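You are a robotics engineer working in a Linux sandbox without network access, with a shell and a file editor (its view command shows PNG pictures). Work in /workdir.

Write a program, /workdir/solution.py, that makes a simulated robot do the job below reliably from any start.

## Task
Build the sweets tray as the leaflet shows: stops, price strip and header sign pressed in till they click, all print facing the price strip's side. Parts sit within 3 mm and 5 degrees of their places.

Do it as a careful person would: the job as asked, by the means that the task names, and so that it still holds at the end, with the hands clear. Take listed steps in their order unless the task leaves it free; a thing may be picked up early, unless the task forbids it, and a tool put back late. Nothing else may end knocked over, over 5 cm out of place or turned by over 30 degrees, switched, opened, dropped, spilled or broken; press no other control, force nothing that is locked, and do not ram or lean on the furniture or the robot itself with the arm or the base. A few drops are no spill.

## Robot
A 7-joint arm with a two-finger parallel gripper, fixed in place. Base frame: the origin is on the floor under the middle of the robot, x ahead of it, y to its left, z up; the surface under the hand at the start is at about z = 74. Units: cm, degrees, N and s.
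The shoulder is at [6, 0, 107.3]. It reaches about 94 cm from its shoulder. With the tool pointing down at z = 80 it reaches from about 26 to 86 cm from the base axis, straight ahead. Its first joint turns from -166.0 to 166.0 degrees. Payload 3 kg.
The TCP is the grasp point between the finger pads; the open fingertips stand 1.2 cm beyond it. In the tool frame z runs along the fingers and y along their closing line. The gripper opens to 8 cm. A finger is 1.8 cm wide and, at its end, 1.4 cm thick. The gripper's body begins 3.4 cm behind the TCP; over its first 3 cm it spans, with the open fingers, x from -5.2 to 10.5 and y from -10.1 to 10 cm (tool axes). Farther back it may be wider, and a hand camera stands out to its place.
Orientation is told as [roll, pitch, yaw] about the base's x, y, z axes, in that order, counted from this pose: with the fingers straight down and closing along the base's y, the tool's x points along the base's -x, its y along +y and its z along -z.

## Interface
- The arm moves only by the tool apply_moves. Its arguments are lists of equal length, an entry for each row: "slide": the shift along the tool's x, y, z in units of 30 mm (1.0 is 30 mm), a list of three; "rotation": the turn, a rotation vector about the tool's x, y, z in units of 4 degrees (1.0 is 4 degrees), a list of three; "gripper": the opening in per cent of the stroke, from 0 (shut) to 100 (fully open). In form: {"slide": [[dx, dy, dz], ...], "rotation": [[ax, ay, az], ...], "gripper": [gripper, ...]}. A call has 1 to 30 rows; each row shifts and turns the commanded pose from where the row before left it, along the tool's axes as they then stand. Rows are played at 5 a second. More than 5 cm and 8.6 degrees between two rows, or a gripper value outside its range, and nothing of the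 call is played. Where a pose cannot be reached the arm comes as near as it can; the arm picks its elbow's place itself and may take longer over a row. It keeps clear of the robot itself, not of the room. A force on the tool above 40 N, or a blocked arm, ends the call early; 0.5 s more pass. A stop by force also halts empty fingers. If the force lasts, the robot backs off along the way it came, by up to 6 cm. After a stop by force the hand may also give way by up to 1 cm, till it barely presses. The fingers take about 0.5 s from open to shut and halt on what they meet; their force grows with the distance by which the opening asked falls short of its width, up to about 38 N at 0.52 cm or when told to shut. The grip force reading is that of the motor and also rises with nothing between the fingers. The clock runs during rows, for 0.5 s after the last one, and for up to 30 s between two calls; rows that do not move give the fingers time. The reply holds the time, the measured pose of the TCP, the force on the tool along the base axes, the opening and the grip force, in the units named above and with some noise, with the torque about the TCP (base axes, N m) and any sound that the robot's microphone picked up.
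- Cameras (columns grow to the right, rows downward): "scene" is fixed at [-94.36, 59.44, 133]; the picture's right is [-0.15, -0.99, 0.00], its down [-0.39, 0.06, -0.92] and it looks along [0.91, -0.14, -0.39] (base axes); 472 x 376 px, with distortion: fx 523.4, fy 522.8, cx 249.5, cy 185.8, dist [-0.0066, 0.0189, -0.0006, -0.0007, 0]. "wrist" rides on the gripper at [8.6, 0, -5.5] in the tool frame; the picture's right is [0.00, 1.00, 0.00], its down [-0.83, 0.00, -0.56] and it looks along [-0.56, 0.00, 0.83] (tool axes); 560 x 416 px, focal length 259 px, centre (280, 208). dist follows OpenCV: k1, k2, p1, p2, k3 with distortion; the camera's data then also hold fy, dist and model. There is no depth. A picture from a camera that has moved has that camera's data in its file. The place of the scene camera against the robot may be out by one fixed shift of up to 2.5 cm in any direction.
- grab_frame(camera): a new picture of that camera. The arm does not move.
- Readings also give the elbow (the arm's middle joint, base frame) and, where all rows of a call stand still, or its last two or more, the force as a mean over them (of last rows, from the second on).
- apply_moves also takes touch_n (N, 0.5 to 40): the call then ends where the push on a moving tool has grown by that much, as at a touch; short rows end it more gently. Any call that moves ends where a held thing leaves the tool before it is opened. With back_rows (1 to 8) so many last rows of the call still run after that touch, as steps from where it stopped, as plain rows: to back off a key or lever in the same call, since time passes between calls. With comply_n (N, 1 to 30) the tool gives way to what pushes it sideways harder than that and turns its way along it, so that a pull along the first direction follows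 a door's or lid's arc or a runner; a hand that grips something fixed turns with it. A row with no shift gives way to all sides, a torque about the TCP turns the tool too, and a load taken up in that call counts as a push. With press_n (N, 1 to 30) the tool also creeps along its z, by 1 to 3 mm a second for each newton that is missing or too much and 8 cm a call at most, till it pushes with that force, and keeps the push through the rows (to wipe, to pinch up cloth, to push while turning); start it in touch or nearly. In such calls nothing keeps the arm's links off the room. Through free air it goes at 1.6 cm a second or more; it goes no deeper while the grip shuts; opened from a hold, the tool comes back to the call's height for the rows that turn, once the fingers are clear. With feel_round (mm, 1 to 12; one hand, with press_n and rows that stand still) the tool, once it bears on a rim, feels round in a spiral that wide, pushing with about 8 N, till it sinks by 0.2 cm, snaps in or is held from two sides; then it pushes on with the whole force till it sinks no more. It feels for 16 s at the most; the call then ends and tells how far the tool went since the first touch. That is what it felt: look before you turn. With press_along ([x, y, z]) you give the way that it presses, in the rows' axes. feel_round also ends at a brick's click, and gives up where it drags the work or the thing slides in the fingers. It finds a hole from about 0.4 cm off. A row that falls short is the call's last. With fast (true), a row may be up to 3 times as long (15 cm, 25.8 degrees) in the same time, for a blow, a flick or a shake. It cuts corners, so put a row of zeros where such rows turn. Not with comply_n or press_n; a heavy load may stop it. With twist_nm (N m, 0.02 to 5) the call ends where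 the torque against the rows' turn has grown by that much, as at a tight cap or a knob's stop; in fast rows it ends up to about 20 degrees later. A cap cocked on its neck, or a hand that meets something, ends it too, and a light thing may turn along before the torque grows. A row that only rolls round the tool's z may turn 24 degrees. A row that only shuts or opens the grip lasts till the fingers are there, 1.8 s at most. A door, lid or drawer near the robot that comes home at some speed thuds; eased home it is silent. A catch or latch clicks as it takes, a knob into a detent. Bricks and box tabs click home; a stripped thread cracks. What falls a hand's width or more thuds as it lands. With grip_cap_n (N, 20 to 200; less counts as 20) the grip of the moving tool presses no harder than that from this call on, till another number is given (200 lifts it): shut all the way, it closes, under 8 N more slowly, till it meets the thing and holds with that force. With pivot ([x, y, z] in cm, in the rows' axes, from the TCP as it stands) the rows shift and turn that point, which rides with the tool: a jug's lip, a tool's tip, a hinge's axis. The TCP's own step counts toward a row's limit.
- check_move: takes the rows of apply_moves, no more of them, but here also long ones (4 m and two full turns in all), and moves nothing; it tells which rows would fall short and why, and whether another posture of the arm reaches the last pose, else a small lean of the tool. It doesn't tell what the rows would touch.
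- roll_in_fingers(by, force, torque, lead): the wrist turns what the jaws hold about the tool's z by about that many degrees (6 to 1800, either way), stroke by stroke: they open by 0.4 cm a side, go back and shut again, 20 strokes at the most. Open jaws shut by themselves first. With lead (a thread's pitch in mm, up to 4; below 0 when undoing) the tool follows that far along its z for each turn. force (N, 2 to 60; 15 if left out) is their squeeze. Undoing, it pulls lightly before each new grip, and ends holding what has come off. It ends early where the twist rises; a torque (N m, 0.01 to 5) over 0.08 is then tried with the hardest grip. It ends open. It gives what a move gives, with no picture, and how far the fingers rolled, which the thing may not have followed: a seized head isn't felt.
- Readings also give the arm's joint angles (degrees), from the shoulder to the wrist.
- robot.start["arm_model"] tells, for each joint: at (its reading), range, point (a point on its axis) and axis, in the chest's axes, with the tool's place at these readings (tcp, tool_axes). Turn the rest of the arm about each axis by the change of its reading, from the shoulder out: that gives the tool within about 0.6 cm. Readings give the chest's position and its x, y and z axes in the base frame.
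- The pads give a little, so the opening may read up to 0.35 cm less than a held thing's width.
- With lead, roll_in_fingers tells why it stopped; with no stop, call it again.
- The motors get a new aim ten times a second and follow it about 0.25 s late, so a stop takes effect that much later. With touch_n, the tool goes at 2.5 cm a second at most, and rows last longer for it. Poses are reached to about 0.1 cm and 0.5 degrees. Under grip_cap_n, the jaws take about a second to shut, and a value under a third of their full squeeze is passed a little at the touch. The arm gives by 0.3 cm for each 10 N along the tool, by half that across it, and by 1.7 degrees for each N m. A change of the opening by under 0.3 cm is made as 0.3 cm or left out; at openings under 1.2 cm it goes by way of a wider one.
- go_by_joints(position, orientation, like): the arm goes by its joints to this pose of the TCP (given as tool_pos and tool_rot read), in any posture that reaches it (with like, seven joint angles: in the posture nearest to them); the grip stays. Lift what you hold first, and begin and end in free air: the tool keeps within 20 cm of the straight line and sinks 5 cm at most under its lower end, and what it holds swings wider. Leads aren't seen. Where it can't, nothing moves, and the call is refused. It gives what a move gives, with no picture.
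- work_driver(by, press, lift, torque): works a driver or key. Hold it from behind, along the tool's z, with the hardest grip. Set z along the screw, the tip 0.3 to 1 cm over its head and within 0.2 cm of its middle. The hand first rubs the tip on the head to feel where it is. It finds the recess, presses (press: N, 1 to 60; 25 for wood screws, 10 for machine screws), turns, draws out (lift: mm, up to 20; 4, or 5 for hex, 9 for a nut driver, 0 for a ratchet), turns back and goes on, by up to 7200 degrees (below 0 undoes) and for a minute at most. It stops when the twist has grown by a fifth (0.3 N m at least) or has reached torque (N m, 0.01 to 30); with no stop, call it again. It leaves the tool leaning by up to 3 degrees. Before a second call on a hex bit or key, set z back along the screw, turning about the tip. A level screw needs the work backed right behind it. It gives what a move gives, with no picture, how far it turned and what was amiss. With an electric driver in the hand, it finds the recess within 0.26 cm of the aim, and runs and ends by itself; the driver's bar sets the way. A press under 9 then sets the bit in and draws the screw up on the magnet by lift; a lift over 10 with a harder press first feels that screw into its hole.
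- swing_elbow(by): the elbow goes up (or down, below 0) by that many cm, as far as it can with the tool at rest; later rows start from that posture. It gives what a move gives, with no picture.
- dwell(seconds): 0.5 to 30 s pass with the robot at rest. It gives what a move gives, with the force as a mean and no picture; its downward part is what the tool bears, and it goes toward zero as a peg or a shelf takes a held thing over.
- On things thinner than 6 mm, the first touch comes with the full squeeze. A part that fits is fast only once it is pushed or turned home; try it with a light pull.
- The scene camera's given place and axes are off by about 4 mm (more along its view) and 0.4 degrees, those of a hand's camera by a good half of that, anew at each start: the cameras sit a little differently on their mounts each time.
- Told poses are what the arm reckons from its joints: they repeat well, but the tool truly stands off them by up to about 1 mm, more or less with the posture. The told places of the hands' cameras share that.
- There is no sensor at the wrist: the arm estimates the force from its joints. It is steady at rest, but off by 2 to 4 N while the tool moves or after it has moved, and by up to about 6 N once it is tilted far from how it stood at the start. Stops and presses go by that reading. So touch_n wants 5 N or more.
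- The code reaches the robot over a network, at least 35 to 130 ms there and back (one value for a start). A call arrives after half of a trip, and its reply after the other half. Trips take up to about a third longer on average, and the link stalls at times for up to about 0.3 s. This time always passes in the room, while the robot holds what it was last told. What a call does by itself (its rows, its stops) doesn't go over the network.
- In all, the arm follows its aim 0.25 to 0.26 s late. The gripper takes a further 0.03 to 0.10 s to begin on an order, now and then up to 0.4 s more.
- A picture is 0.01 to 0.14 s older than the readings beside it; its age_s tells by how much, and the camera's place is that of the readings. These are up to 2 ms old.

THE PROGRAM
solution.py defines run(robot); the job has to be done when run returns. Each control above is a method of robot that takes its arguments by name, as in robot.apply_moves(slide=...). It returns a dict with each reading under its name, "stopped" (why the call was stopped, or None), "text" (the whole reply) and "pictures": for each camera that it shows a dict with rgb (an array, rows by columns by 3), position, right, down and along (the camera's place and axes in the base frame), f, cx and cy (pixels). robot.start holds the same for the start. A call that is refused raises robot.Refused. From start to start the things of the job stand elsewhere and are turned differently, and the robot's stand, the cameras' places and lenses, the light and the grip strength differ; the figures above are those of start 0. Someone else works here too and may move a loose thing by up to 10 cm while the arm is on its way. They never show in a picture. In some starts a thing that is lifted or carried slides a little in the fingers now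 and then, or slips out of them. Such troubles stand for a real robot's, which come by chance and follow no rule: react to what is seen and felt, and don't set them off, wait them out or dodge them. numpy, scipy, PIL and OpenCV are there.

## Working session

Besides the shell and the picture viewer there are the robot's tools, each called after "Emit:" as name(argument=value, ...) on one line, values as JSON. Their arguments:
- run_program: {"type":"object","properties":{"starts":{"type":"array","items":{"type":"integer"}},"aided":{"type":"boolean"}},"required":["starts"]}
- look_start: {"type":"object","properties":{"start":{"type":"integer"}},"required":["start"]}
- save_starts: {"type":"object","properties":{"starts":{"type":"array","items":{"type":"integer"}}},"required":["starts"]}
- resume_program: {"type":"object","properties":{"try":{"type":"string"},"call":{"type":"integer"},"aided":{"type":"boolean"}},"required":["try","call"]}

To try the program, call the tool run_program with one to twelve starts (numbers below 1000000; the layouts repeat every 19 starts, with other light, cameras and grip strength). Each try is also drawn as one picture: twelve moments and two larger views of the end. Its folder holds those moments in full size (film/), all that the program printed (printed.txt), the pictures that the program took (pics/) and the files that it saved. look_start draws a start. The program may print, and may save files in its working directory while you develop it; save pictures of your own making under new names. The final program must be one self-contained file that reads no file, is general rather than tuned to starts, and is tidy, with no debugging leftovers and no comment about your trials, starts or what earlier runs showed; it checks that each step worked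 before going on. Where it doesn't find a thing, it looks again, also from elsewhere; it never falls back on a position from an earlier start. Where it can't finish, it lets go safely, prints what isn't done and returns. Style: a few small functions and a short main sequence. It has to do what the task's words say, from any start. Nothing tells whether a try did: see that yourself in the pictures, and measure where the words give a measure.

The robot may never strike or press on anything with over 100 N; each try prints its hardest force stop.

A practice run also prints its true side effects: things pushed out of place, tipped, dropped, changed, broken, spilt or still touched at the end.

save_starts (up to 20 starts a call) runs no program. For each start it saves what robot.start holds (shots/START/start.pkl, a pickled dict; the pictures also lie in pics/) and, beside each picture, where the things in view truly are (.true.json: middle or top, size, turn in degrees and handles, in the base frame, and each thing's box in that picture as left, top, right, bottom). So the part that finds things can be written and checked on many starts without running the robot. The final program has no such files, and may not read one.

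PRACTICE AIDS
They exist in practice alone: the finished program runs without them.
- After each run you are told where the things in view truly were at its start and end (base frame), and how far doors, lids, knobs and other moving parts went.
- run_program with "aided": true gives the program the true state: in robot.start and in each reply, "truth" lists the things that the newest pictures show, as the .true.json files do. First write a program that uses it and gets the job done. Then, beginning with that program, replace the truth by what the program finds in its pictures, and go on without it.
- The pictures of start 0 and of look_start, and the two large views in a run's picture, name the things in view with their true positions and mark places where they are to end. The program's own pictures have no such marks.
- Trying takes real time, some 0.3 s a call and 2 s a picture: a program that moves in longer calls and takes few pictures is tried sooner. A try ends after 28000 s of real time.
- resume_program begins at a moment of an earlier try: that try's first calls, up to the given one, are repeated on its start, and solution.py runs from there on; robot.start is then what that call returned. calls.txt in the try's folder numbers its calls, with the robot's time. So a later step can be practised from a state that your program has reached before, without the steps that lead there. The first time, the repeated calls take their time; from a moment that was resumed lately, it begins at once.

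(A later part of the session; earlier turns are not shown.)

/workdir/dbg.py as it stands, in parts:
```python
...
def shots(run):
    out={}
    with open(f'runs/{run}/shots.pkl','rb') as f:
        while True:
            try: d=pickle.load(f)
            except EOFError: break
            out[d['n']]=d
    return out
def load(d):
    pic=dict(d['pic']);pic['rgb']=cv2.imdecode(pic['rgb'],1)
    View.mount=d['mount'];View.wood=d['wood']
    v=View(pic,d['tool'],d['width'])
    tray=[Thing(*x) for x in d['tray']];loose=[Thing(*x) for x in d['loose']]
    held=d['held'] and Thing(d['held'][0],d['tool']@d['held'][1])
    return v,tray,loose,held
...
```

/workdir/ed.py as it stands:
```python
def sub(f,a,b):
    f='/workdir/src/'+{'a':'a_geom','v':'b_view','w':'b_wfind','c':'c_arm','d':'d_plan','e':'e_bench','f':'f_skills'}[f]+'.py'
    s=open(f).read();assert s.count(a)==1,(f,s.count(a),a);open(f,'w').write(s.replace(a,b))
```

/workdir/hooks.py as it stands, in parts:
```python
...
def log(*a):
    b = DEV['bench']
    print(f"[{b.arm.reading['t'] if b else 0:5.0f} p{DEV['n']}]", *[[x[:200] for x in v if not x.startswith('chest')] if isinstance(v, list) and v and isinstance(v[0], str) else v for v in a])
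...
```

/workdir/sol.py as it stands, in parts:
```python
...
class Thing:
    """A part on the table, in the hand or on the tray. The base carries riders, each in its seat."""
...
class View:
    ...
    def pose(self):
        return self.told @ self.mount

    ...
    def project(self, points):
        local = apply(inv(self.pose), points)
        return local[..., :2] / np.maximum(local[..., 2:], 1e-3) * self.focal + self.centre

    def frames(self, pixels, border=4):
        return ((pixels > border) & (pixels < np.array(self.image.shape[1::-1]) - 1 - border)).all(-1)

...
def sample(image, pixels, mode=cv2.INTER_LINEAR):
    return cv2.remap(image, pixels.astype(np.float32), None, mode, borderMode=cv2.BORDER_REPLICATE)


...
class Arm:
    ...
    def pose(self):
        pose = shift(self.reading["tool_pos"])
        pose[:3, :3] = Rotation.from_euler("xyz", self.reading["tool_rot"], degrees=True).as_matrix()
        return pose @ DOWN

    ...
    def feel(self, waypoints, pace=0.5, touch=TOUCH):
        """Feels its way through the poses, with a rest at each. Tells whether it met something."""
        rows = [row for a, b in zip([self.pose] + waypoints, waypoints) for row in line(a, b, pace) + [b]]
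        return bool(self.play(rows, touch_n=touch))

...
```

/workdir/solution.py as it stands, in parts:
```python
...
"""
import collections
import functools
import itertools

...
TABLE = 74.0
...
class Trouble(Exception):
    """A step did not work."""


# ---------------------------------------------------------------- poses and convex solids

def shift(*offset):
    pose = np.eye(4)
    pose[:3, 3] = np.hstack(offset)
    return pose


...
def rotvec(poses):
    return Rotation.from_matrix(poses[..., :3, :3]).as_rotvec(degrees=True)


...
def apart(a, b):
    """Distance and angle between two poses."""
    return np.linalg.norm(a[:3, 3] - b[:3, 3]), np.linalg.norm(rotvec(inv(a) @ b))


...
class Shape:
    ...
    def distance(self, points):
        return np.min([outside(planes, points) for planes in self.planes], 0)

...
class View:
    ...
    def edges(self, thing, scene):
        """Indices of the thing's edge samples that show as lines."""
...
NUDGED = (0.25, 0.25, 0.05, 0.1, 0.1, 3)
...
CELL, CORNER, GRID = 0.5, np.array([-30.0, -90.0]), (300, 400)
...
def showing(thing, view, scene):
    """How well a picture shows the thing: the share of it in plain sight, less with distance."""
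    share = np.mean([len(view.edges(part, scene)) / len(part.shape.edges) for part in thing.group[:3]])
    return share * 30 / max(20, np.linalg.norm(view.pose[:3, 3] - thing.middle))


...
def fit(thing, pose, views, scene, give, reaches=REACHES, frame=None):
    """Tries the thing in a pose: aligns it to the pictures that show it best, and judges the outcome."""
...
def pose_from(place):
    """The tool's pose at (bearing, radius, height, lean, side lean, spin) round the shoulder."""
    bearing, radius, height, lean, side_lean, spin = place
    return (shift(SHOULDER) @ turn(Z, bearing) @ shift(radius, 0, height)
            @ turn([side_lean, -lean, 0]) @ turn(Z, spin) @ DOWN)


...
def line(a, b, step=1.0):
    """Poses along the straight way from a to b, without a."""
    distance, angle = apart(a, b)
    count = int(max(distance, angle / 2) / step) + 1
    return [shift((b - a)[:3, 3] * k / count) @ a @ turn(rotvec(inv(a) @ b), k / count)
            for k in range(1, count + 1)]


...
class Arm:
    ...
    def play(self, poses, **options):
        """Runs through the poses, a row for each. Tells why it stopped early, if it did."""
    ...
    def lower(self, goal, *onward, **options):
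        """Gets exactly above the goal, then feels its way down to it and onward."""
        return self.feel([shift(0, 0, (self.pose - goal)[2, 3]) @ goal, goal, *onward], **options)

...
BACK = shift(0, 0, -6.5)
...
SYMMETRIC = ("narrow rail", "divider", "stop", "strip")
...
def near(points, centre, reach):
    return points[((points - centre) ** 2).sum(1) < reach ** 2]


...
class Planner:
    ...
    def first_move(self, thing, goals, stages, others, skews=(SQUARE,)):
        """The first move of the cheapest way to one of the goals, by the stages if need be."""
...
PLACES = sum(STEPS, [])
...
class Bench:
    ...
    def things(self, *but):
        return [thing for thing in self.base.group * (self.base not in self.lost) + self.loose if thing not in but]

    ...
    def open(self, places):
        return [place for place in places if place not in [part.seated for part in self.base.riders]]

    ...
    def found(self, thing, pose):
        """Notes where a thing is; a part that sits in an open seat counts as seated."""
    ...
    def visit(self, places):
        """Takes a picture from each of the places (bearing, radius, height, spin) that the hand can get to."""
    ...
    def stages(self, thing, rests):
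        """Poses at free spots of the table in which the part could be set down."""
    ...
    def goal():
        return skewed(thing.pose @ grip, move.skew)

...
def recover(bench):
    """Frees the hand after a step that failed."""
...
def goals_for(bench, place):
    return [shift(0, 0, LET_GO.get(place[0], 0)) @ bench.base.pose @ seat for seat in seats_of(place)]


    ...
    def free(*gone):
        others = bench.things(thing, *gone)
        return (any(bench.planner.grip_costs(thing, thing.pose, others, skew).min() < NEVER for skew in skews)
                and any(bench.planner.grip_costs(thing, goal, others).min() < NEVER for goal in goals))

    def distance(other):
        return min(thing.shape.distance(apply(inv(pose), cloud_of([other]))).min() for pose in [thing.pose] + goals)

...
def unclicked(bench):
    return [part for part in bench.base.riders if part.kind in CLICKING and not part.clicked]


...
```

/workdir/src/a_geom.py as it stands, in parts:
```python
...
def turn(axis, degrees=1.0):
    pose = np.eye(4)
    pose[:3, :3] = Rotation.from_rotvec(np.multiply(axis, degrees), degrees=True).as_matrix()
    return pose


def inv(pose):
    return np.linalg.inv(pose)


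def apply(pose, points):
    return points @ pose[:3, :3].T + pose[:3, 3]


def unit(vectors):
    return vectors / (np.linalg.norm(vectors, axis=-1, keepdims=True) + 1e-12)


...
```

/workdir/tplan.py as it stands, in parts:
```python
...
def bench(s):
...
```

```bash
cd /workdir && cat src/f_skills.py hooks.py build.py
```

```text
# ---------------------------------------------------------------- handling the parts

# The strip is let go on its pins, as the fingers find no room lower down.
LET_GO = {"strip": 0.9}


def widest_opening(bench, thing, tool, least):
    """As wide an opening for the approach as there is room for."""
    obstacles = cloud_of(bench.things(thing))
    return max([least] + [opening for opening in np.minimum(least + np.array([0.4, 0.8, 1.4]), 8.0)
                          if gaps_at(tool, opening, obstacles)[0] > 0.3 and heights_of(tool[None], opening)[0] > 0.08])


def take(bench, move):
    """Pinches a part, checks that it is held, and lifts it."""
    arm, thing = bench.arm, move.thing
    grip, width, _ = (column[move.grip] for column in bench.planner.grips[thing.kind])

    def goal():
        return skewed(thing.pose @ grip, move.skew)

    arm.opening = widest_opening(bench, thing, goal(), least_opening(width, move.skew))
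    bench.travel(goal() @ BACK)
    missing = len(bench.lost)
    bench.look(thing)
    if len(bench.lost) > missing:
        raise Trouble(f"the {bench.lost[-1].name} is not where it was")
    if arm.lower(goal() @ BACK, goal()):
        raise Trouble(f"the hand met something on its way to the {thing.name}")
    bench.look(thing)
    off = apart(arm.pose, goal())[0]
    if off > 0.6 or off > 0.17 and arm.feel([goal()]):
        raise Trouble(f"the {thing.name} has shifted")
    arm.grip(0)
    log('  gripped', arm.width, width, arm.reading['grip_force'], arm.reading['contact_force'], offset(goal(), arm.pose, arm.pose))  #dev
    square = width - 0.45 < arm.width < width + 0.25
    if arm.width < 0.1 or not (square or any(move.skew)):
        bench.lose(thing)
        raise Trouble(f"the fingers missed the {thing.name}")
    miss = inv(arm.pose) @ goal()
    hold = shift(miss[:3, 3] * [1, 0, 1]) @ turn(Y, rotvec(miss)[1]) @ inv(grip) if square else inv(arm.pose) @ thing.pose
    bench.forget(thing)
    bench.held, bench.hold, bench.first_hold = thing, hold, hold
    if arm.lift(1.5, 0.6):
        raise Trouble(f"the {thing.name} did not come up")
    if any(move.skew):
        put_down(bench)
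        bench.inspect(thing)


def let_go(bench):
    """Opens the fingers a little and draws them back."""
    arm = bench.arm
    bench.held = None
    arm.ease()
    arm.grip(least_opening(arm.width + 0.1))
    arm.go(arm.pose @ BACK)


def set_down(bench, pose):
    """Stands or lays the held part on the table."""
    thing = bench.held
    bench.travel(shift(0, 0, 2.5) @ pose @ inv(bench.hold))
    planned = bench.hold
    bench.look()
    if bench.sure and apart(planned, bench.hold)[1] < 5:
        goal = shift(0, 0, -0.1) @ pose @ inv(bench.hold)
    else:
        goal = shift(0, 0, -1.0) @ pose @ inv(planned)
    stop = bench.arm.lower(goal, pace=0.3)
    log('  set down', stop, bench.arm.reading['contact_force'], (bench.arm.pose @ bench.hold - pose)[2, 3].round(2))  #dev
    let_go(bench)
    bench.found(thing, pose)
    bench.look(thing)


def drag(bench, thing):
    """Draws a part that cannot be pinched where it lies along the table with the fingertips, if that can be done."""
    arm, plan = bench.arm, thing.drags < 4 and bench.planner.drag_for(thing, bench.things(thing), bench.table)
    if not plan:
        return False
    (tool, offset), before = plan, thing.middle
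    log('DRAG', thing.name, told(thing), place_from(tool), offset)  #dev
    thing.drags += 1
    arm.opening = 0
    bench.travel(tool @ BACK)
    bench.look(thing)
    tool = shift(thing.middle - before) @ tool
    if arm.lower(tool @ BACK, shift(0, 0, 0.5) @ tool, shift(0, 0, -0.45) @ tool, pace=0.3) and apart(arm.pose, tool)[0] < 0.6:
        log('  on it', (arm.pose - tool)[:3, 3], arm.reading['contact_force'], arm.reading['text'].split('\n')[12:])  #dev
        pressed = shift(0, 0, -0.11) @ arm.pose
        for part in (0.5, 1):
            arm.play([shift(offset * (part - 0.5)) @ pressed] + line(shift(offset * (part - 0.5)) @ pressed, shift(offset * part) @ pressed, 0.1))
            log('  dragged', (arm.pose - tool)[:3, 3], arm.reading['contact_force'], arm.reading['text'].split('\n')[12:])  #dev
        thing.put(shift(offset) @ thing.pose)
    arm.go(arm.pose @ BACK)
    bench.inspect(thing)
    return True


def put_down(bench):
    """Puts the held part on a free spot, turning it as little as may be."""
    thing, arm = bench.held, bench.arm
    now = thing.pose = arm.pose @ bench.hold
    poses = np.array(bench.stages(thing, thing.shape.rests)).reshape(-1, 4, 4)
    costs = bench.planner.costs(poses @ inv(bench.hold), least_opening(arm.width), bench.obstacles())
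    costs += 6 * (1 - poses[:, 2, :3] @ now[2, :3]) + [apart(pose, now)[1] / 180 for pose in poses]
    if costs.min(initial=NEVER) >= NEVER:
        raise Trouble(f"no spot for the {thing.name}")
    set_down(bench, poses[costs.argmin()])


def press(arm):
    """Pushes straight down, harder each time, till there is a click."""
    clicks = arm.clicks
    for force in (22, 29, 36):
        if arm.clicks == clicks:
            z = arm.pose[2, 3]  #dev
            arm.lift(-1.0 - 0.03 * force, 0.1, touch_n=force)
            log('  press', force, round(arm.pose[2, 3] - z, 2), arm.reading['contact_force'], arm.reading['text'].split('\n')[12:])  #dev
            arm.ease()
    return arm.clicks > clicks


def insert(bench, seat):
    """Lowers the held part into its seat on the tray. Gives how far above it the hand has stopped."""
    arm, thing = bench.arm, bench.held

    def above(height):
        return shift(0, 0, height) @ bench.base.pose @ seat @ inv(bench.hold)

    def look():
        bench.look(bench.base)
        cramped = bench.planner.costs(above(depth)[None], arm.width, cloud_of(bench.things()))[0] >= NEVER
        if not bench.sure or cramped and np.greater(apart(planned, bench.hold), (0.25, 3)).any():
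            raise Trouble(f"the {thing.name} has slid too far in the fingers")

    depth, planned = LET_GO.get(thing.kind, 0), bench.hold
    bench.travel(above(3.8))
    look()
    arm.lower(above(2.3))
    for _ in range(2):
        look()
        start = arm.aim(above(2.3), apply(bench.hold, np.zeros(3)))
        log('  aimed', offset(above(2.3), arm.pose, bench.base.pose @ seat))  #dev
        way_down = 2.3 - depth + 0.15 + apart(inv(planned), inv(bench.hold))[0]
        stop = arm.feel([start, shift(0, 0, -way_down) @ start], pace=0.25, touch=FIRM)
        log('  inserted', 'left', round((arm.pose - above(depth))[2, 3], 2), bool(stop), offset(above(depth), arm.pose, bench.base.pose @ seat), arm.reading['contact_force'], arm.reading['text'].split('\n')[12:])  #dev
        if arm.width > 0.1 and (arm.pose - above(depth))[2, 3] > 0.5:
            arm.feel_round()
            log('  then left', round((arm.pose - above(depth))[2, 3], 2))  #dev
        left = (arm.pose - above(depth))[2, 3]
        if arm.width < 0.1:
            raise Trouble(f"the {thing.name} slipped out")
        if left < 0.72:
            return left
        arm.go(above(2.3), 0.6)
    raise Trouble(f"the {thing.name} does not go into its seat")


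def seat_part(bench, place, seat):
    """Sets the held part in, presses it if it is to click, and makes sure that it sits."""
    arm, thing, clicks = bench.arm, bench.held, bench.arm.clicks
    left = insert(bench, seat)
    if thing.kind in CLICKING and thing.kind not in LET_GO:
        thing.clicked = arm.clicks > clicks or press(arm)
    let_go(bench)
    bench.seat(thing, place, seat)
    sits = bench.check(thing, [bench.look()]) and left < 0.35
    if not sits and not thing.clicked:
        bench.inspect(thing)


def press_home(bench, thing):
    """Presses a seated part in with the shut fingertips, at its middle and then near its ends."""
    arm = bench.arm
    arm.opening = 0
    for x in (0, -0.78, 0.78, 0):
        def tools():
            top = thing.pose @ shift(x * thing.shape.high[0], 0, thing.shape.high[2] + TIP[:, 2].max())
            return np.array([top @ turn(Z, spin) @ DOWN for spin in (90, -90)])
        side = bench.planner.costs(shift(0, 0, 0.4) @ tools(), 0, bench.obstacles()).argmin()
        bench.travel(shift(0, 0, 4) @ tools()[side])
        bench.look(bench.base)
        clicks = arm.clicks
        arm.lower(tools()[side], pace=0.3)
        log('  top', round((arm.pose - tools()[side])[2, 3], 2))  #dev
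        if (arm.pose - tools()[side])[2, 3] > 0.5:
            arm.lift(6)
            bench.inspect(thing)
            raise Trouble(f"the {thing.name} stands too high")
        thing.clicked = arm.clicks > clicks or press(arm)
        arm.lift(6)
        if thing.clicked:
            return
    print(f"The {thing.name} is down and was pressed hard, but no click was heard.")
    thing.clicked = True


def recover(bench):
    """Frees the hand after a step that failed."""
    arm = bench.arm
    if bench.held and arm.width > 0.1:
        try:
            return put_down(bench)
        except Trouble as trouble:
            log('TROUBLE in recover', trouble)  #dev
            if bench.held and arm.width > 0.1:
                arm.lower(shift(0, 0, TABLE - arm.pose[2, 3]) @ arm.pose)
    if bench.held:
        bench.held.pose = arm.pose @ bench.hold
        bench.lose(bench.held)
    if bench.held or arm.pose[2, 3] < TABLE + 12:
        let_go(bench)


# ---------------------------------------------------------------- the order of the work

def goals_for(bench, place):
    return [shift(0, 0, LET_GO.get(place[0], 0)) @ bench.base.pose @ seat for seat in seats_of(place)]


def best_move(bench, pairs, skews):
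    """The cheapest move of a part towards its place: straight there, or else by setting it down for a new grip."""
    for level, limit in enumerate((7, 30, NEVER)):
        moves = []
        for thing, place in pairs:
            rests = thing.shape.rests
            rests = ([], [r for r in rests if max(r[2, 2], r[2, :3] @ thing.pose[2, :3]) > 0.95], rests)[level]
            move = bench.planner.first_move(thing, goals_for(bench, place), bench.stages(thing, rests), bench.things(thing), skews)
            moves.append((move, place))
        move, place = min(moves, key=lambda pair: pair[0].cost)
        if move.cost < limit:
            return move, place
    return None


def clearing_move(bench, thing, place, skews):
    """A move that takes a neighbour out of the way of a part or of its place, if that helps."""
    def free(*gone):
        others = bench.things(thing, *gone)
        return (any(bench.planner.grip_costs(thing, thing.pose, others, skew).min() < NEVER for skew in skews)
                and any(bench.planner.grip_costs(thing, goal, others).min() < NEVER for goal in goals))

    def distance(other):
        return min(thing.shape.distance(apply(inv(pose), cloud_of([other]))).min() for pose in [thing.pose] + goals)

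    goals = goals_for(bench, place)
    neighbours = sorted((t for t in bench.loose if t is not thing and t.kind in PINCHES), key=distance)[:4]
    if not free() and free(*neighbours):
        groups = (group for count in (1, 2, 3, 4) for group in itertools.combinations(neighbours, count) if free(*group))
        for other in itertools.chain.from_iterable(groups):
            rests = [r for r in other.shape.rests if r[2, :3] @ settled(other.shape, other.pose)[2, :3] > 0.95]
            move = bench.planner.first_move(other, bench.stages(other, rests), [], bench.things(other))
            if move.cost < NEVER:
                return move, None
    return None


def carry_out(bench, move, place):
    """Takes a part and brings it to its seat, or to a spot on the table. A grip that fails costs more from then on."""
    thing, seats = move.thing, zip(seats_of(place), goals_for(bench, place)) if place else []
    seat = next((seat for seat, goal in seats if np.allclose(goal, move.goal)), None)
    grips = bench.planner.grips[thing.kind]
    log('MOVE', thing.name, told(thing), 'cost', round(move.cost, 1), 'grip', grips.poses[move.grip][:3, 3], grips.widths[move.grip], 'lean', round(np.degrees(np.arccos(np.clip(-(thing.pose @ grips.poses[move.grip])[2, 2], -1, 1)))), 'skew', move.skew, place if seat is not None else ('stage' if place else 'clear', move.goal[2, :3]))  #dev
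    upright, weakness = thing.pose[2, 2] > 0.9, grips.weakness[move.grip]
    grips.weakness[move.grip] = 2 * weakness + 0.5
    take(bench, move)
    if bench.held and seat is not None:
        seat_part(bench, place, seat)
    elif bench.held:
        set_down(bench, move.goal)
        if thing.kind == "tag" and not upright:
            bench.inspect(thing)
    grips.weakness[move.grip] = weakness


def advance(bench, places):
    """Makes one move towards filling the open places."""
    first = {place[0]: place for place in places[::-1]}
    pairs = [(thing, first[thing.name]) for thing in bench.loose if thing.name in first]
    if not pairs or bench.base in bench.lost:
        raise Trouble(f"the {places[0][0] if not pairs else 'base'} is not to be found")
    for skews in ([SQUARE], SKEWS):
        clearing = (clearing_move(bench, *pair, skews) for pair in pairs)
        choice = best_move(bench, pairs, skews) or next(filter(None, clearing), None)
        if choice:
            return carry_out(bench, *choice)
        if any(drag(bench, thing) for thing, _ in pairs):
            return None
    bench.lose(pairs[0][0])
    raise Trouble(f"no way to bring the {pairs[0][0].name} to its seat")


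def unclicked(bench):
    return [part for part in bench.base.riders if part.kind in CLICKING and not part.clicked]


def do_step(bench, places):
    """Works till all the places of a step are filled, and the parts that click have clicked."""
    failures = 0
    for _ in range(40):
        try:
            at_hand = [thing.name for thing in bench.loose]
            bench.search(["base"] + [place[0] for place in bench.open(places) if place[0] not in at_hand])
            if unclicked(bench):
                press_home(bench, unclicked(bench)[0])
            elif bench.open(places):
                advance(bench, bench.open(places))
            else:
                return
        except Trouble as trouble:
            log('TROUBLE', trouble, bench.arm.reading['text'].split('\n')[12:])  #dev
            failures += 1
            if failures > 8:
                raise
            recover(bench)
    raise Trouble("the parts keep coming loose")


def review(bench):
    """Looks the tray over from all sides, inspects the parts in doubt, and tells whether all are in."""
    views = bench.circle(bench.base.middle, 96)
    bench.track(views)
    for part in list(bench.base.riders):
        if not bench.check(part, views) and not part.clicked:
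            bench.inspect(part)
    return not bench.open(PLACES) and bench.base not in bench.lost


def run(robot):
    bench = Bench(robot)
    try:
        bench.survey()
        for _ in range(3):
            for places in STEPS:
                do_step(bench, places)
            if review(bench):
                print("The tray is built.")
                return
        raise Trouble("the tray does not pass the last look")
    except Trouble as trouble:
        print(f"Stopped: {trouble}. Not set in: {[place[0] for place in bench.open(PLACES)]}.",
              f"Not clicked: {[part.name for part in unclicked(bench)]}.")
        recover(bench)

import pickle, time
np.set_printoptions(precision=2, suppress=True, linewidth=200)
DEV = dict(n=0, bench=None, shots=[], truth=[], calls=0)
TN = {'display tray base': 'base', 'narrow notched rail': 'narrow rail', 'wide notched rail': 'wide rail', 'lane divider': 'divider', 'spring pusher': 'pusher', 'price tag': 'tag', 'front stop': 'stop', 'price strip': 'strip', 'header sign': 'header'}
def log(*a):
    b = DEV['bench']
    print(f"[{b.arm.reading['t'] if b else 0:5.0f} p{DEV['n']}]", *[[x[:200] for x in v if not x.startswith('chest')] if isinstance(v, list) and v and isinstance(v[0], str) else v for v in a])
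def offset(a, b, frame):
    d = inv(frame) @ b @ inv(a) @ frame
    return np.r_[d[:3, 3], rotvec(d)]
def told(t):
    return np.r_[t.middle, np.degrees(np.arctan2(t.pose[1, 0], t.pose[0, 0])), t.pose[2, :3]].round(1)
def keep(bench, reply, view):
    DEV['bench'] = bench; DEV['n'] += 1; DEV['truth'] = reply.get('truth', [])
    pic = dict(reply['pictures']['wrist'])
    pic['rgb'] = cv2.imencode('.png', pic['rgb'])[1]
    st = lambda ts: [(t.name, t.pose) for t in ts]
    with open('shots.pkl', 'ab') as f:
        pickle.dump(dict(n=DEV['n'], pic=pic, tool=bench.arm.pose, width=bench.arm.width, mount=View.mount, wood=View.wood, tray=st(bench.base.group * (bench.base not in bench.lost)), loose=st(bench.loose), lost=st(bench.lost),
                     held=bench.held and (bench.held.name, bench.hold), truth=DEV['truth'], t=bench.arm.reading['t'], seats=list(bench.base.riders.values()), places=[t.seated for t in bench.base.riders], first=bench.first_hold, table=np.packbits(bench.table) if bench.table is not None else None), f)
def wrong(t, pose=None):
    pose = t.pose if pose is None else pose
    m = apply(pose, t.shape.middle)
    c = [u for u in DEV['truth'] if TN.get(u['name']) == t.kind and 'centre' in u]
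    if not c: return ''
    u = min(c, key=lambda u: np.linalg.norm(m - u['centre']))
    return f"err {(m - u['centre']).round(1) + 0.} tilt {np.degrees(np.arccos(pose[2, 2].clip(-1, 1))):.0f}/{u['tilt']}"
def note(t, f, show, wanted):
    d = apart(t.pose, f.pose)
    with open('track.txt', 'a') as o:
        print(DEV['n'], t.name.replace(' ', '_'), int(wanted), f'{show:.2f} {f.paint:.2f} {f.edges:.2f} {d[0]:.2f} {d[1]:.1f}', wrong(t, f.pose), file=o)
    if f.paint + f.edges < 1.1 or f.edges < .4 or d[0] > .3:
        log('  see', t.name, f'show {show:.2f} paint {f.paint:.2f} edges {f.edges:.2f} moved {d[0]:.2f} {d[1]:.1f}', wanted, wrong(t, f.pose))
_run = run
def run(robot):
    t = time.time()
    try:
        _run(robot)
    finally:
        log('real time', round(time.time() - t), 'cpu', round(time.process_time()))
        for _ in range(30): print(' ' * 99)
import os,sys,re
src=''.join(open(f'/workdir/src/{n}').read() for n in sorted(os.listdir('/workdir/src')) if n.endswith('.py'))
if 'final' in sys.argv:
    src=''.join(l for l in src.splitlines(True) if not l.rstrip().endswith('#dev'))
else:
    src+=open('/workdir/hooks.py').read()
    for extra in sys.argv[1:]: src+=open(extra).read()
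open('/workdir/solution.py','w').write(src)
compile(src,'solution.py','exec')
print(len(src.splitlines()),'lines')
```

```bash
cd /workdir && grep -n -A6 "def snap" solution.py; grep -rn "grab_frame" old/* dev_*.py 2>/dev/null | head; cp solution.py old/sol_017.py; cat > x_keys.py <<'E'
def _run(robot):
    r = robot.grab_frame(camera="wrist")
    print({k: (v if k not in ('pictures','truth') else list(v)[:3]) for k, v in r.items()})
    print({k: v for k, v in r['pictures']['wrist'].items() if k != 'rgb'})
E
python build.py x_keys.py
```

```text
1193:    def snap(self):
1194-        reply = self.arm.robot.grab_frame(camera="wrist")
1195-        view = View(reply["pictures"]["wrist"], self.arm.pose, self.arm.width)
1196-        keep(self, reply, view)  #dev
1197-        return view
1198-
1199-    def visit(self, places):
old/src2/e_bench.py:35:        reply = self.arm.robot.grab_frame(camera="wrist")
dev_survey.py:6:        o=robot.grab_frame(camera='wrist'); o['reading']=arm.reading; o['name']=name; o['pose']=arm.pose; out.append(o)
1741 lines
```

Emit:
run_program(starts=[0], aided=true)

```text
start 0: the program ran to its end; ended at 0 s after 1 calls; force stops 0; side effects: none; picture: runs/018_start0/film.png
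truly, at the start (base frame, cm): display tray base middle [41.5, 49.9, 75.5], turned 135.0 degrees; narrow notched rail middle [28.2, 37.3, 74.8], turned -41.0 degrees; wide notched rail middle [22.8, 33.6, 74.8], turned 131.0 degrees; lane divider middle [26.6, 60.2, 77.1], turned -39.0 degrees; lane divider middle [29.0, 71.4, 77.1], turned -38.0 degrees; lane divider middle [14.0, 62.2, 77.1], turned 126.0 degrees; lane divider middle [21.7, 75.4, 77.1], turned 111.0 degrees; spring pusher middle [46.7, 18.9, 76.9], turned -137.0 degrees; price tag middle [60.3, 12.3, 75.8], turned -18.0 degrees; spring pusher middle [55.8, 25.9, 76.9], turned 139.0 degrees; price tag middle [38.1, 16.5, 75.8], turned 70.0 degrees; spring pusher middle [70.1, 24.6, 76.9], turned -54.0 degrees; price tag middle [35.2, 22.0, 75.8], turned -164.0 degrees; front stop middle [11.3, 78.8, 74.5], turned -134.0 degrees; front stop middle [14.9, 51.0, 74.5], turned -176.0 degrees; front stop middle [8.3, 66.1, 74.5], turned 57.0 degrees
truly, at the end (base frame, cm): display tray base middle [41.5, 49.9, 75.5], turned 135.0 degrees; narrow notched rail middle [28.2, 37.3, 74.8], turned -41.0 degrees; wide notched rail middle [22.8, 33.6, 74.8], turned 131.0 degrees; lane divider middle [26.6, 60.2, 77.1], turned -39.0 degrees; lane divider middle [29.0, 71.4, 77.1], turned -38.0 degrees; lane divider middle [14.0, 62.2, 77.1], turned 126.0 degrees; lane divider middle [21.7, 75.4, 77.1], turned 111.0 degrees; spring pusher middle [46.7, 18.9, 76.9], turned -137.0 degrees; price tag middle [60.3, 12.3, 75.8], turned -18.0 degrees; spring pusher middle [55.8, 25.9, 76.9], turned 139.0 degrees; price tag middle [38.1, 16.5, 75.8], turned 70.0 degrees; spring pusher middle [70.1, 24.6, 76.9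], turned -54.0 degrees; price tag middle [35.2, 22.0, 75.8], turned -164.0 degrees; front stop middle [11.3, 78.8, 74.5], turned -134.0 degrees; front stop middle [14.9, 51.0, 74.5], turned -176.0 degrees; front stop middle [8.3, 66.1, 74.5], turned 57.0 degrees
```

```bash
cd /workdir && head -c 3000 runs/018_start0/printed.txt
```

```text
{'stopped': None, 'text': 'taken', 'taken': '', 'truth': [{'name': 'display tray base', 'centre': [41.5, 49.9, 75.5], 'size': [27.0, 22.0, 3.1], 'yaw': 135.0, 'tilt': 0, 'foot_top_z': [74.0, 77.1]}, {'name': 'narrow notched rail', 'centre': [28.2, 37.3, 74.8], 'size': [25.6, 2.0, 1.6], 'yaw': -41.0, 'tilt': 0, 'foot_top_z': [74.0, 75.6]}, {'name': 'wide notched rail', 'centre': [22.8, 33.6, 74.8], 'size': [25.6, 4.1, 1.6], 'yaw': 131.0, 'tilt': 0, 'foot_top_z': [74.0, 75.6]}], 'pictures': ['wrist']}
{'position': array([ -4.48,  48.86, 107.74]), 'right': array([ 0.,  1., -0.]), 'down': array([ 0.83, -0.  ,  0.56]), 'along': array([ 0.56, -0.  , -0.83]), 'f': 258.7, 'cx': 280.0, 'cy': 208.0, 'age_s': 0.022}
[    0 p0] real time 1 cpu 0
                                                                                                   
                                                                                                   
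                                                                                                   
                                                                                                   
                                                                                                   
                                                                                                   
                                                                                                   
                                                                                                   
                                                                                                   
                                                                                                   
                                                                                                   
                                                                                                   
                                                                                                   
                                                                                                   
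                                                                                                   
                                                                                                   
                                                                                                   
                                                                                                   
                                                                                                   
                                                                                                   
                                                                                                   
                                                                                                   
                                                        
```

```bash
cd /workdir && cat ed.py dbg.py | head -80; python - <<'E'
from ed import sub
sub('c', 'self.reading = getattr(self.robot, control)(**arguments)', 'self.reading = {**self.reading, **getattr(self.robot, control)(**arguments)}')
E
python build.py; ls runs | tail -30; ls shots | head -30
```

```text
def sub(f,a,b):
    f='/workdir/src/'+{'a':'a_geom','v':'b_view','w':'b_wfind','c':'c_arm','d':'d_plan','e':'e_bench','f':'f_skills'}[f]+'.py'
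    s=open(f).read();assert s.count(a)==1,(f,s.count(a),a);open(f,'w').write(s.replace(a,b))
from dv import *
def shots(run):
    out={}
    with open(f'runs/{run}/shots.pkl','rb') as f:
        while True:
            try: d=pickle.load(f)
            except EOFError: break
            out[d['n']]=d
    return out
def load(d):
    pic=dict(d['pic']);pic['rgb']=cv2.imdecode(pic['rgb'],1)
    View.mount=d['mount'];View.wood=d['wood']
    v=View(pic,d['tool'],d['width'])
    tray=[Thing(*x) for x in d['tray']];loose=[Thing(*x) for x in d['loose']]
    held=d['held'] and Thing(d['held'][0],d['tool']@d['held'][1])
    return v,tray,loose,held
if __name__=='__main__':
    S=shots(sys.argv[1]);ims=[]
    for n in sys.argv[2:]:
        raw=n.endswith('r');n=int(n.rstrip('r'))
        v,tray,loose,held=load(S[n]);im=draw(v,[] if raw else tray+loose+([held] if held else []))
        cv2.putText(im,str(n),(5,30),0,1,(0,255,255),2);ims.append(im)
    mont(ims,'v/a.png',2 if len(ims)<5 else 3,(.9 if len(ims)<5 else .6) if len(ims)>1 else 1.3)
1737 lines
012_start0
012_start11
012_start13
012_start14
012_start15
012_start18
012_start3
012_start4
012_start6
012_start7
013_start13
013_start14
013_start6
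013_start7
014_start7
015_start7
016_start7
017_start1
017_start10
017_start11
017_start17
017_start2
017_start26
017_start3
017_start32
017_start33
017_start5
017_start6
017_start8
018_start0
0
1
10
11
12
13
14
15
16
17
18
2
3
4
5
6
7
8
9
```

```bash
cd /workdir && export OMP_NUM_THREADS=1 OPENBLAS_NUM_THREADS=1 && cat > t16.py <<'E'
from dbg import *
import glob,os
runs=sorted(glob.glob('runs/017_*'))+sorted(glob.glob('runs/012_*'))
ims=[];seen=set()
for r in runs:
    k=int(r.split('start')[1])%19
    if k in seen: continue
    S=shots(os.path.basename(r))
    last=S[max(S)]
    L=[Thing(*x) for x in last['loose'] if x[0]=='leaflet']
    if not L: print(r,'no leaflet');continue
    seen.add(k)
    P=L[0].pose@turn(X,-29)
    xs,zs=np.meshgrid(np.linspace(-21,21,420),np.linspace(32,0,320))
    pts=apply(P,np.dstack([xs,np.full_like(xs,-.15),zs]))
    best=None
    for n,d in S.items():
        v,*_=load(d)
        loc=apply(inv(v.pose),pts[::20,::20]);px=v.project(pts[::20,::20])
        ok=v.frames(px)&(loc[...,2]>3)
        sc=ok.mean()**2*(unit(v.pose[:3,3]-pts[160,210])@-P[:3,1])/np.linalg.norm(v.pose[:3,3]-pts[160,210])
        if best is None or sc>best[0]: best=(sc,v,n)
    im=sample(best[1].image,best[1].project(pts)).clip(0,255).astype(np.uint8).copy()
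    cv2.putText(im,str(k),(5,30),0,1,(255,0,0),2);ims.append(im)
print(sorted(seen))
while len(ims)%4: ims.append(ims[0]*0)
cv2.imwrite('v/a.png',np.vstack([np.hstack(ims[i:i+4]) for i in range(0,len(ims),4)])[...,::-1])
E
python t16.py
```

```text
[0, 1, 2, 3, 4, 5, 6, 7, 8, 10, 11, 13, 14, 15, 17, 18]
```

View /workdir/v/a.png

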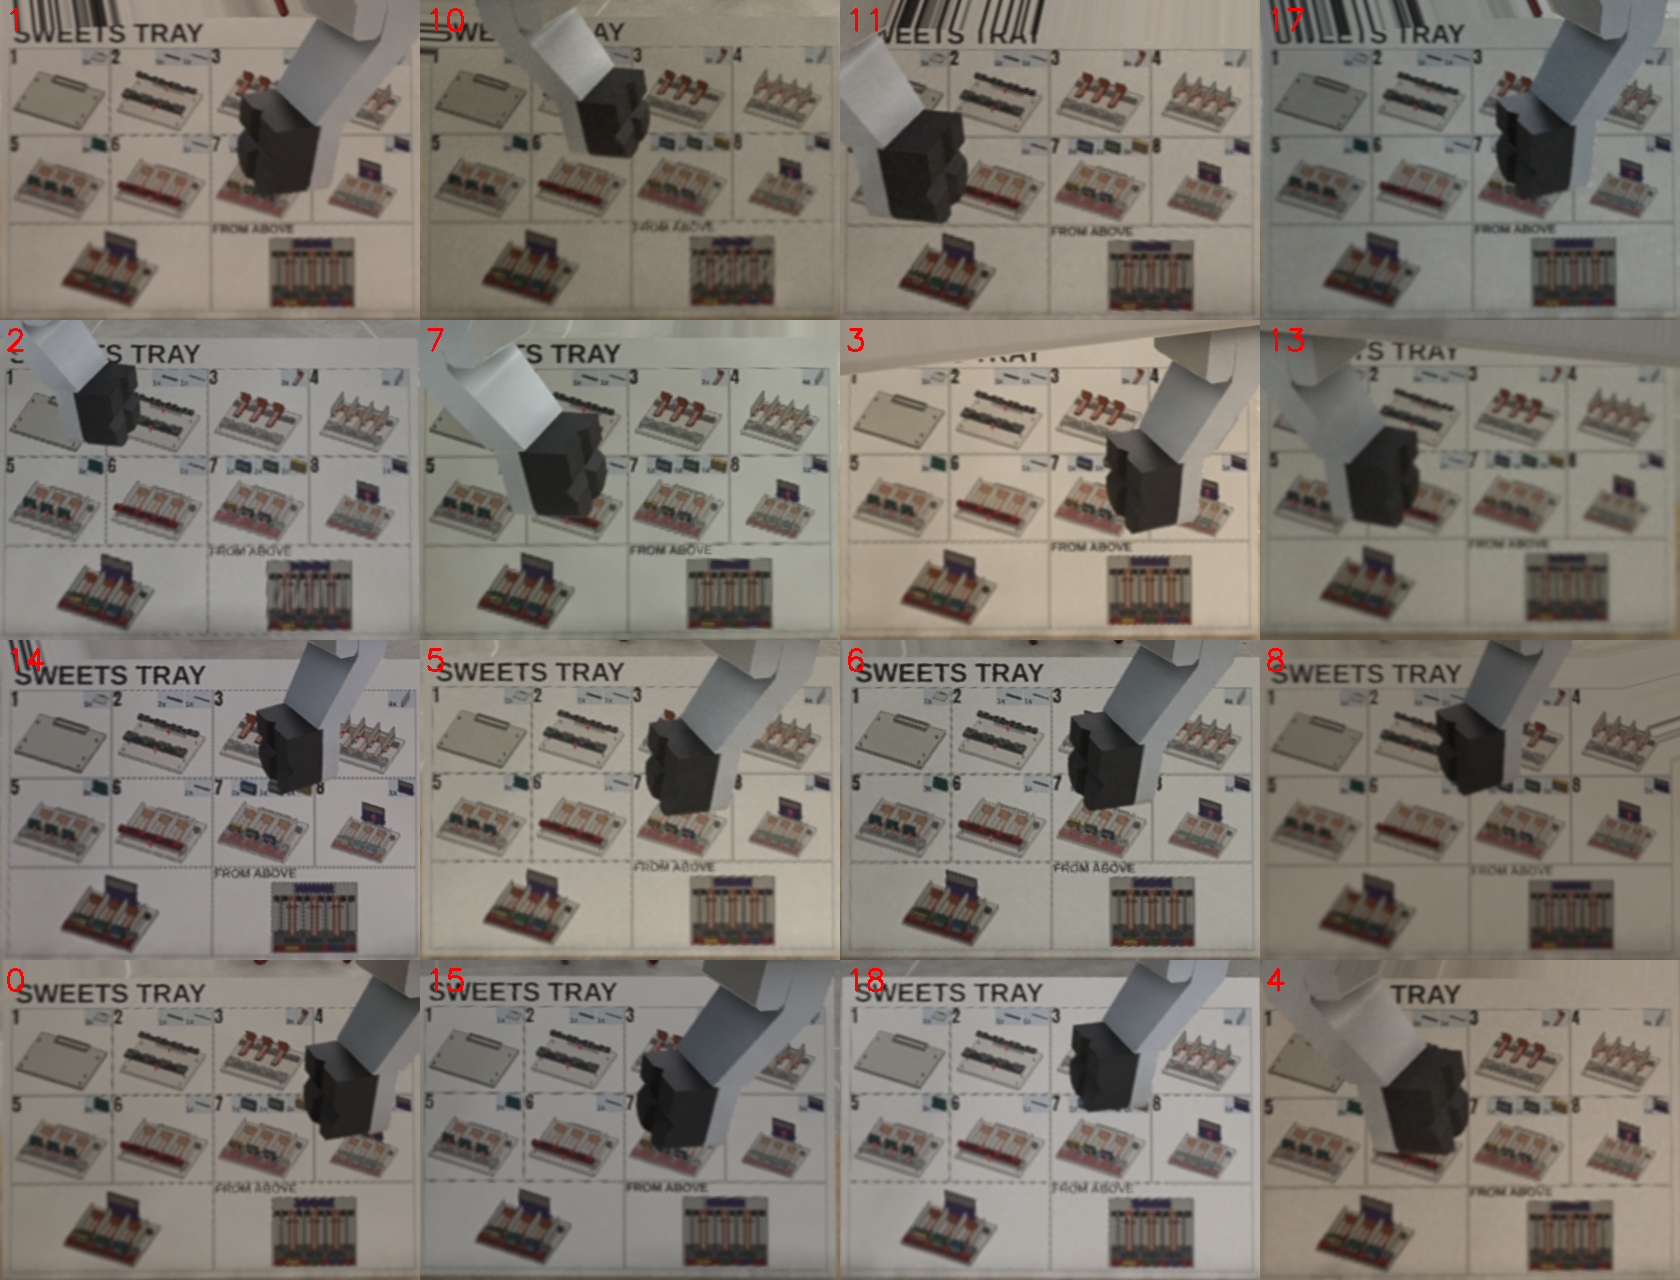

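```bash
cd /workdir && grep -nE '^.{121,}$' src/*.py | grep -v '#dev' | cut -c1-260; python -m pyflakes --version 2>&1 | head -1
```

```text
src/b_view.py:110:        points, along = apply(thing.pose, thing.shape.edges[index, 0]), thing.shape.edges[index, 1] @ thing.pose[:3, :3].T
src/b_view.py:114:        slope = np.stack([((self.project(points + 0.01 * axis) - pixels) * across).sum(1) for axis in (X, Y, Z)], 1) * 100
src/b_view.py:119:        contrast = np.linalg.norm(profile[:, 2:] - profile[:, :-2], axis=2) / np.sqrt(profile[:, 1:-1].mean(2).clip(0) / 100 + 0.2)
src/b_wfind.py:63:            layer += cv2.warpPerspective(counts, lens @ plane, GRID[::-1], flags=cv2.INTER_LINEAR | cv2.WARP_INVERSE_MAP)
src/b_wfind.py:70:    outlines = [c for c in cv2.findContours(wood, cv2.RETR_EXTERNAL, cv2.CHAIN_APPROX_SIMPLE)[0] if cv2.contourArea(c) > 600]
src/b_wfind.py:115:                found.append((left[k], shift(CORNER + CELL * near[scores[k].argmax()], TABLE) @ turn(Z, yaws[k]) @ rest))
src/b_wfind.py:170:        turns, middles = turns[parent] * Rotation.from_rotvec(noise[:, 3:] / arms), middles[parent] + turns[parent].apply(noise[:, :3])
src/d_plan.py:174:        hands = np.array([pose_from([bearing, 0, 0, lean, 0, spin]) for lean in (0, 16, 32, 45) for spin in (0, 90, 180, -90)])
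src/d_plan.py:183:            gaps = [shape.distance(apply(inv(shift(offset * part) @ thing.pose), obstacles)).min() for part in (0, 0.3, 0.6, 1)]
src/e_bench.py:122:        return self.visit([(bearing, np.clip(radius - 2, 34, 76 - 0.3 * (height - 88)), height, spin) for spin in spins])
src/e_bench.py:171:            good = [view for view in views if showing(thing, view, scene + [thing]) > (0.06 if thing is wanted else 0.25)]
src/e_bench.py:222:        outcome, turned = (fit(part, part.pose @ turn(Z, angle), views, self.things(part), NUDGED) for angle in (0, 180))
src/e_bench.py:224:        backwards = part.name not in SYMMETRIC and turned.paint > outcome.paint + 0.1 and turned.edges > outcome.edges - 0.08
src/f_skills.py:43:    hold = shift(miss[:3, 3] * [1, 0, 1]) @ turn(Y, rotvec(miss)[1]) @ inv(grip) if square else inv(arm.pose) @ thing.pose
src/f_skills.py:91:    if arm.lower(tool @ BACK, shift(0, 0, 0.5) @ tool, shift(0, 0, -0.45) @ tool, pace=0.3) and apart(arm.pose, tool)[0] < 0.6:
src/f_skills.py:95:            arm.play([shift(offset * (part - 0.5)) @ pressed] + line(shift(offset * (part - 0.5)) @ pressed, shift(offset * part) @ pressed, 0.1))
src/f_skills.py:232:            move = bench.planner.first_move(thing, goals_for(bench, place), bench.stages(thing, rests), bench.things(thing), skews)
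src/f_skills.py:253:        groups = (group for count in (1, 2, 3, 4) for group in itertools.combinations(neighbours, count) if free(*group))
python3.13: No module named pyflakes
```

```bash
cd /workdir && cp -r src old/src_pre019 && python - <<'E'
from ed import sub
sub('v', """        points, along = apply(thing.pose, thing.shape.edges[index, 0]), thing.shape.edges[index, 1] @ thing.pose[:3, :3].T
""", """        points = apply(thing.pose, thing.shape.edges[index, 0])
        along = thing.shape.edges[index, 1] @ thing.pose[:3, :3].T
""")
sub('v', """        slope = np.stack([((self.project(points + 0.01 * axis) - pixels) * across).sum(1) for axis in (X, Y, Z)], 1) * 100
""", """        slope = 100 * np.stack([((self.project(points + 0.01 * axis) - pixels) * across).sum(1)
                                for axis in (X, Y, Z)], 1)
""")
sub('v', """        contrast = np.linalg.norm(profile[:, 2:] - profile[:, :-2], axis=2) / np.sqrt(profile[:, 1:-1].mean(2).clip(0) / 100 + 0.2)
""", """        grain = np.sqrt(profile[:, 1:-1].mean(2).clip(0) / 100 + 0.2)
        contrast = np.linalg.norm(profile[:, 2:] - profile[:, :-2], axis=2) / grain
""")
sub('w', """            layer += cv2.warpPerspective(counts, lens @ plane, GRID[::-1], flags=cv2.INTER_LINEAR | cv2.WARP_INVERSE_MAP)
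""", """            layer += cv2.warpPerspective(counts, lens @ plane, GRID[::-1],
                                         flags=cv2.INTER_LINEAR | cv2.WARP_INVERSE_MAP)
""")
sub('w', """    outlines = [c for c in cv2.findContours(wood, cv2.RETR_EXTERNAL, cv2.CHAIN_APPROX_SIMPLE)[0] if cv2.contourArea(c) > 600]
    return cv2.fillConvexPoly(np.zeros(GRID, np.uint8), cv2.convexHull(np.concatenate(outlines)), 1) > 0
""", """    outlines = cv2.findContours(wood, cv2.RETR_EXTERNAL, cv2.CHAIN_APPROX_SIMPLE)[0]
    corners = np.concatenate([outline for outline in outlines if cv2.contourArea(outline) > 600])
    return cv2.fillConvexPoly(np.zeros(GRID, np.uint8), cv2.convexHull(corners), 1) > 0
""")
sub('w', """                found.append((left[k], shift(CORNER + CELL * near[scores[k].argmax()], TABLE) @ turn(Z, yaws[k]) @ rest))
""", """                spot = CORNER + CELL * near[scores[k].argmax()]
                found.append((left[k], shift(spot, TABLE) @ turn(Z, yaws[k]) @ rest))
""")
sub('w', """        turns, middles = turns[parent] * Rotation.from_rotvec(noise[:, 3:] / arms), middles[parent] + turns[parent].apply(noise[:, :3])
""", """        middles = middles[parent] + turns[parent].apply(noise[:, :3])
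        turns = turns[parent] * Rotation.from_rotvec(noise[:, 3:] / arms)
""")
sub('d', """        hands = np.array([pose_from([bearing, 0, 0, lean, 0, spin]) for lean in (0, 16, 32, 45) for spin in (0, 90, 180, -90)])
""", """        hands = np.array([pose_from([bearing, 0, 0, lean, 0, spin])
                          for lean in (0, 16, 32, 45) for spin in (0, 90, 180, -90)])
""")
sub('d', """            gaps = [shape.distance(apply(inv(shift(offset * part) @ thing.pose), obstacles)).min() for part in (0, 0.3, 0.6, 1)]
""", """            gaps = [shape.distance(apply(inv(shift(offset * part) @ thing.pose), obstacles)).min()
                    for part in (0, 0.3, 0.6, 1)]
""")
sub('e', """        return self.visit([(bearing, np.clip(radius - 2, 34, 76 - 0.3 * (height - 88)), height, spin) for spin in spins])
""", """        radius = np.clip(radius - 2, 34, 76 - 0.3 * (height - 88))
        return self.visit([(bearing, radius, height, spin) for spin in spins])
""")
sub('e', """            good = [view for view in views if showing(thing, view, scene + [thing]) > (0.06 if thing is wanted else 0.25)]
""", """            enough = 0.06 if thing is wanted else 0.25
            good = [view for view in views if showing(thing, view, scene + [thing]) > enough]
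""")
sub('e', """        outcome, turned = (fit(part, part.pose @ turn(Z, angle), views, self.things(part), NUDGED) for angle in (0, 180))
""", """        outcome, turned = (fit(part, part.pose @ turn(Z, angle), views, self.things(part), NUDGED)
                           for angle in (0, 180))
""")
sub('e', """        backwards = part.name not in SYMMETRIC and turned.paint > outcome.paint + 0.1 and turned.edges > outcome.edges - 0.08
""", """        backwards = (part.name not in SYMMETRIC and turned.paint > outcome.paint + 0.1
                     and turned.edges > outcome.edges - 0.08)
""")
sub('f', """    miss = inv(arm.pose) @ goal()
    hold = shift(miss[:3, 3] * [1, 0, 1]) @ turn(Y, rotvec(miss)[1]) @ inv(grip) if square else inv(arm.pose) @ thing.pose
""", """    miss, hold = inv(arm.pose) @ goal(), inv(arm.pose) @ thing.pose
    if square:
        hold = shift(miss[:3, 3] * [1, 0, 1]) @ turn(Y, rotvec(miss)[1]) @ inv(grip)
""")
sub('f', """    if arm.lower(tool @ BACK, shift(0, 0, 0.5) @ tool, shift(0, 0, -0.45) @ tool, pace=0.3) and apart(arm.pose, tool)[0] < 0.6:
""", """    touched = arm.lower(tool @ BACK, shift(0, 0, 0.5) @ tool, shift(0, 0, -0.45) @ tool, pace=0.3)
    if touched and apart(arm.pose, tool)[0] < 0.6:
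""")
sub('f', """        for part in (0.5, 1):
            arm.play([shift(offset * (part - 0.5)) @ pressed] + line(shift(offset * (part - 0.5)) @ pressed, shift(offset * part) @ pressed, 0.1))
""", """        for start, end in itertools.pairwise(shift(offset * part) @ pressed for part in (0, 0.5, 1)):
            arm.play([start] + line(start, end, 0.1))
""")
sub('f', """            move = bench.planner.first_move(thing, goals_for(bench, place), bench.stages(thing, rests), bench.things(thing), skews)
            moves.append((move, place))
""", """            goals, stages = goals_for(bench, place), bench.stages(thing, rests)
            moves.append((bench.planner.first_move(thing, goals, stages, bench.things(thing), skews), place))
""")
sub('f', """        groups = (group for count in (1, 2, 3, 4) for group in itertools.combinations(neighbours, count) if free(*group))
        for other in itertools.chain.from_iterable(groups):
""", """        groups = (group for count in (1, 2, 3, 4) for group in itertools.combinations(neighbours, count))
        for other in itertools.chain.from_iterable(group for group in groups if free(*group)):
""")
# faults
sub('a', '''    """A step did not work."""
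''', '''    """A step did not work."""


# What a failed step raises; a picture that makes no sense can also break off a fit.
FAULTS = (Trouble, ValueError, LookupError, RuntimeError, cv2.error)
''')
sub('f', """        except Trouble as trouble:
            log('TROUBLE in recover', trouble)  #dev
""", """        except FAULTS:
            log('TROUBLE in recover', traceback.format_exc()[-300:])  #dev
""")
sub('f', """        except Trouble as trouble:
            log('TROUBLE', trouble, bench.arm.reading['text'].split('\\n')[12:])  #dev
""", """        except FAULTS as fault:
            log('TROUBLE', '' if isinstance(fault, Trouble) else traceback.format_exc(), bench.arm.reading['text'].split('\\n')[12:])  #dev
            print(f"Trying again: {fault}.")
""")
sub('f', """    except Trouble as trouble:
        print(f"Stopped: {trouble}. Not set in: {[place[0] for place in bench.open(PLACES)]}.",
              f"Not clicked: {[part.name for part in unclicked(bench)]}.")
        recover(bench)
""", """    except FAULTS as fault:
        log(traceback.format_exc())  #dev
        print(f"Stopped: {fault}. Not set in: {[place[0] for place in bench.open(PLACES)]}.",
              f"Not clicked: {[part.name for part in unclicked(bench)]}.")
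        with contextlib.suppress(*FAULTS):
            recover(bench)
""")
sub('a', "import collections\n", "import collections\nimport contextlib\n")
s=open('hooks.py').read().replace('import pickle, time','import pickle, time, traceback');open('hooks.py','w').write(s)
E
python build.py final && python - <<'E'
import ast,re,collections
s=open('/workdir/solution.py').read()
print([ (i+1,len(l)) for i,l in enumerate(s.splitlines()) if len(l)>120])
t=ast.parse(s)
for f in ast.walk(t):
    if isinstance(f,ast.FunctionDef):
        st={n.id for n in ast.walk(f) if isinstance(n,ast.Name) and isinstance(n.ctx,ast.Store)}|{a.arg for a in f.args.args}
        ld={n.id for n in ast.walk(f) if isinstance(n,ast.Name) and isinstance(n.ctx,ast.Load)}
        if st-ld-{'_','self'}: print(f.name,st-ld)
words=collections.Counter(re.findall(r'\w+',s))
for f in ast.walk(t):
    if isinstance(f,(ast.FunctionDef,ast.ClassDef)) and words[f.name]<2: print('unused',f.name)
for n in t.body:
    if isinstance(n,ast.Assign):
        for m in ast.walk(n.targets[0]):
            if isinstance(m,ast.Name) and words[m.id]<2: print('unused',m.id)
E
python build.py
```

```text
1693 lines
[]
votes {'layer'}
set_down {'stop'}
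insert {'_', 'stop'}
1760 lines
```

```bash
cd /workdir && python - <<'E'
from ed import sub
sub('f', "    stop = bench.arm.lower(goal, pace=0.3)\n    log('  set down', stop,", "    bench.arm.lower(goal, pace=0.3)\n    log('  set down', bool(bench.arm.reading['stopped']),")
sub('f', "        stop = arm.feel([start, shift(0, 0, -way_down) @ start]", "        arm.feel([start, shift(0, 0, -way_down) @ start]")
sub('f', "bool(stop), offset", "bool(arm.reading['stopped']), offset")
E
python build.py
```

```text
1760 lines
```

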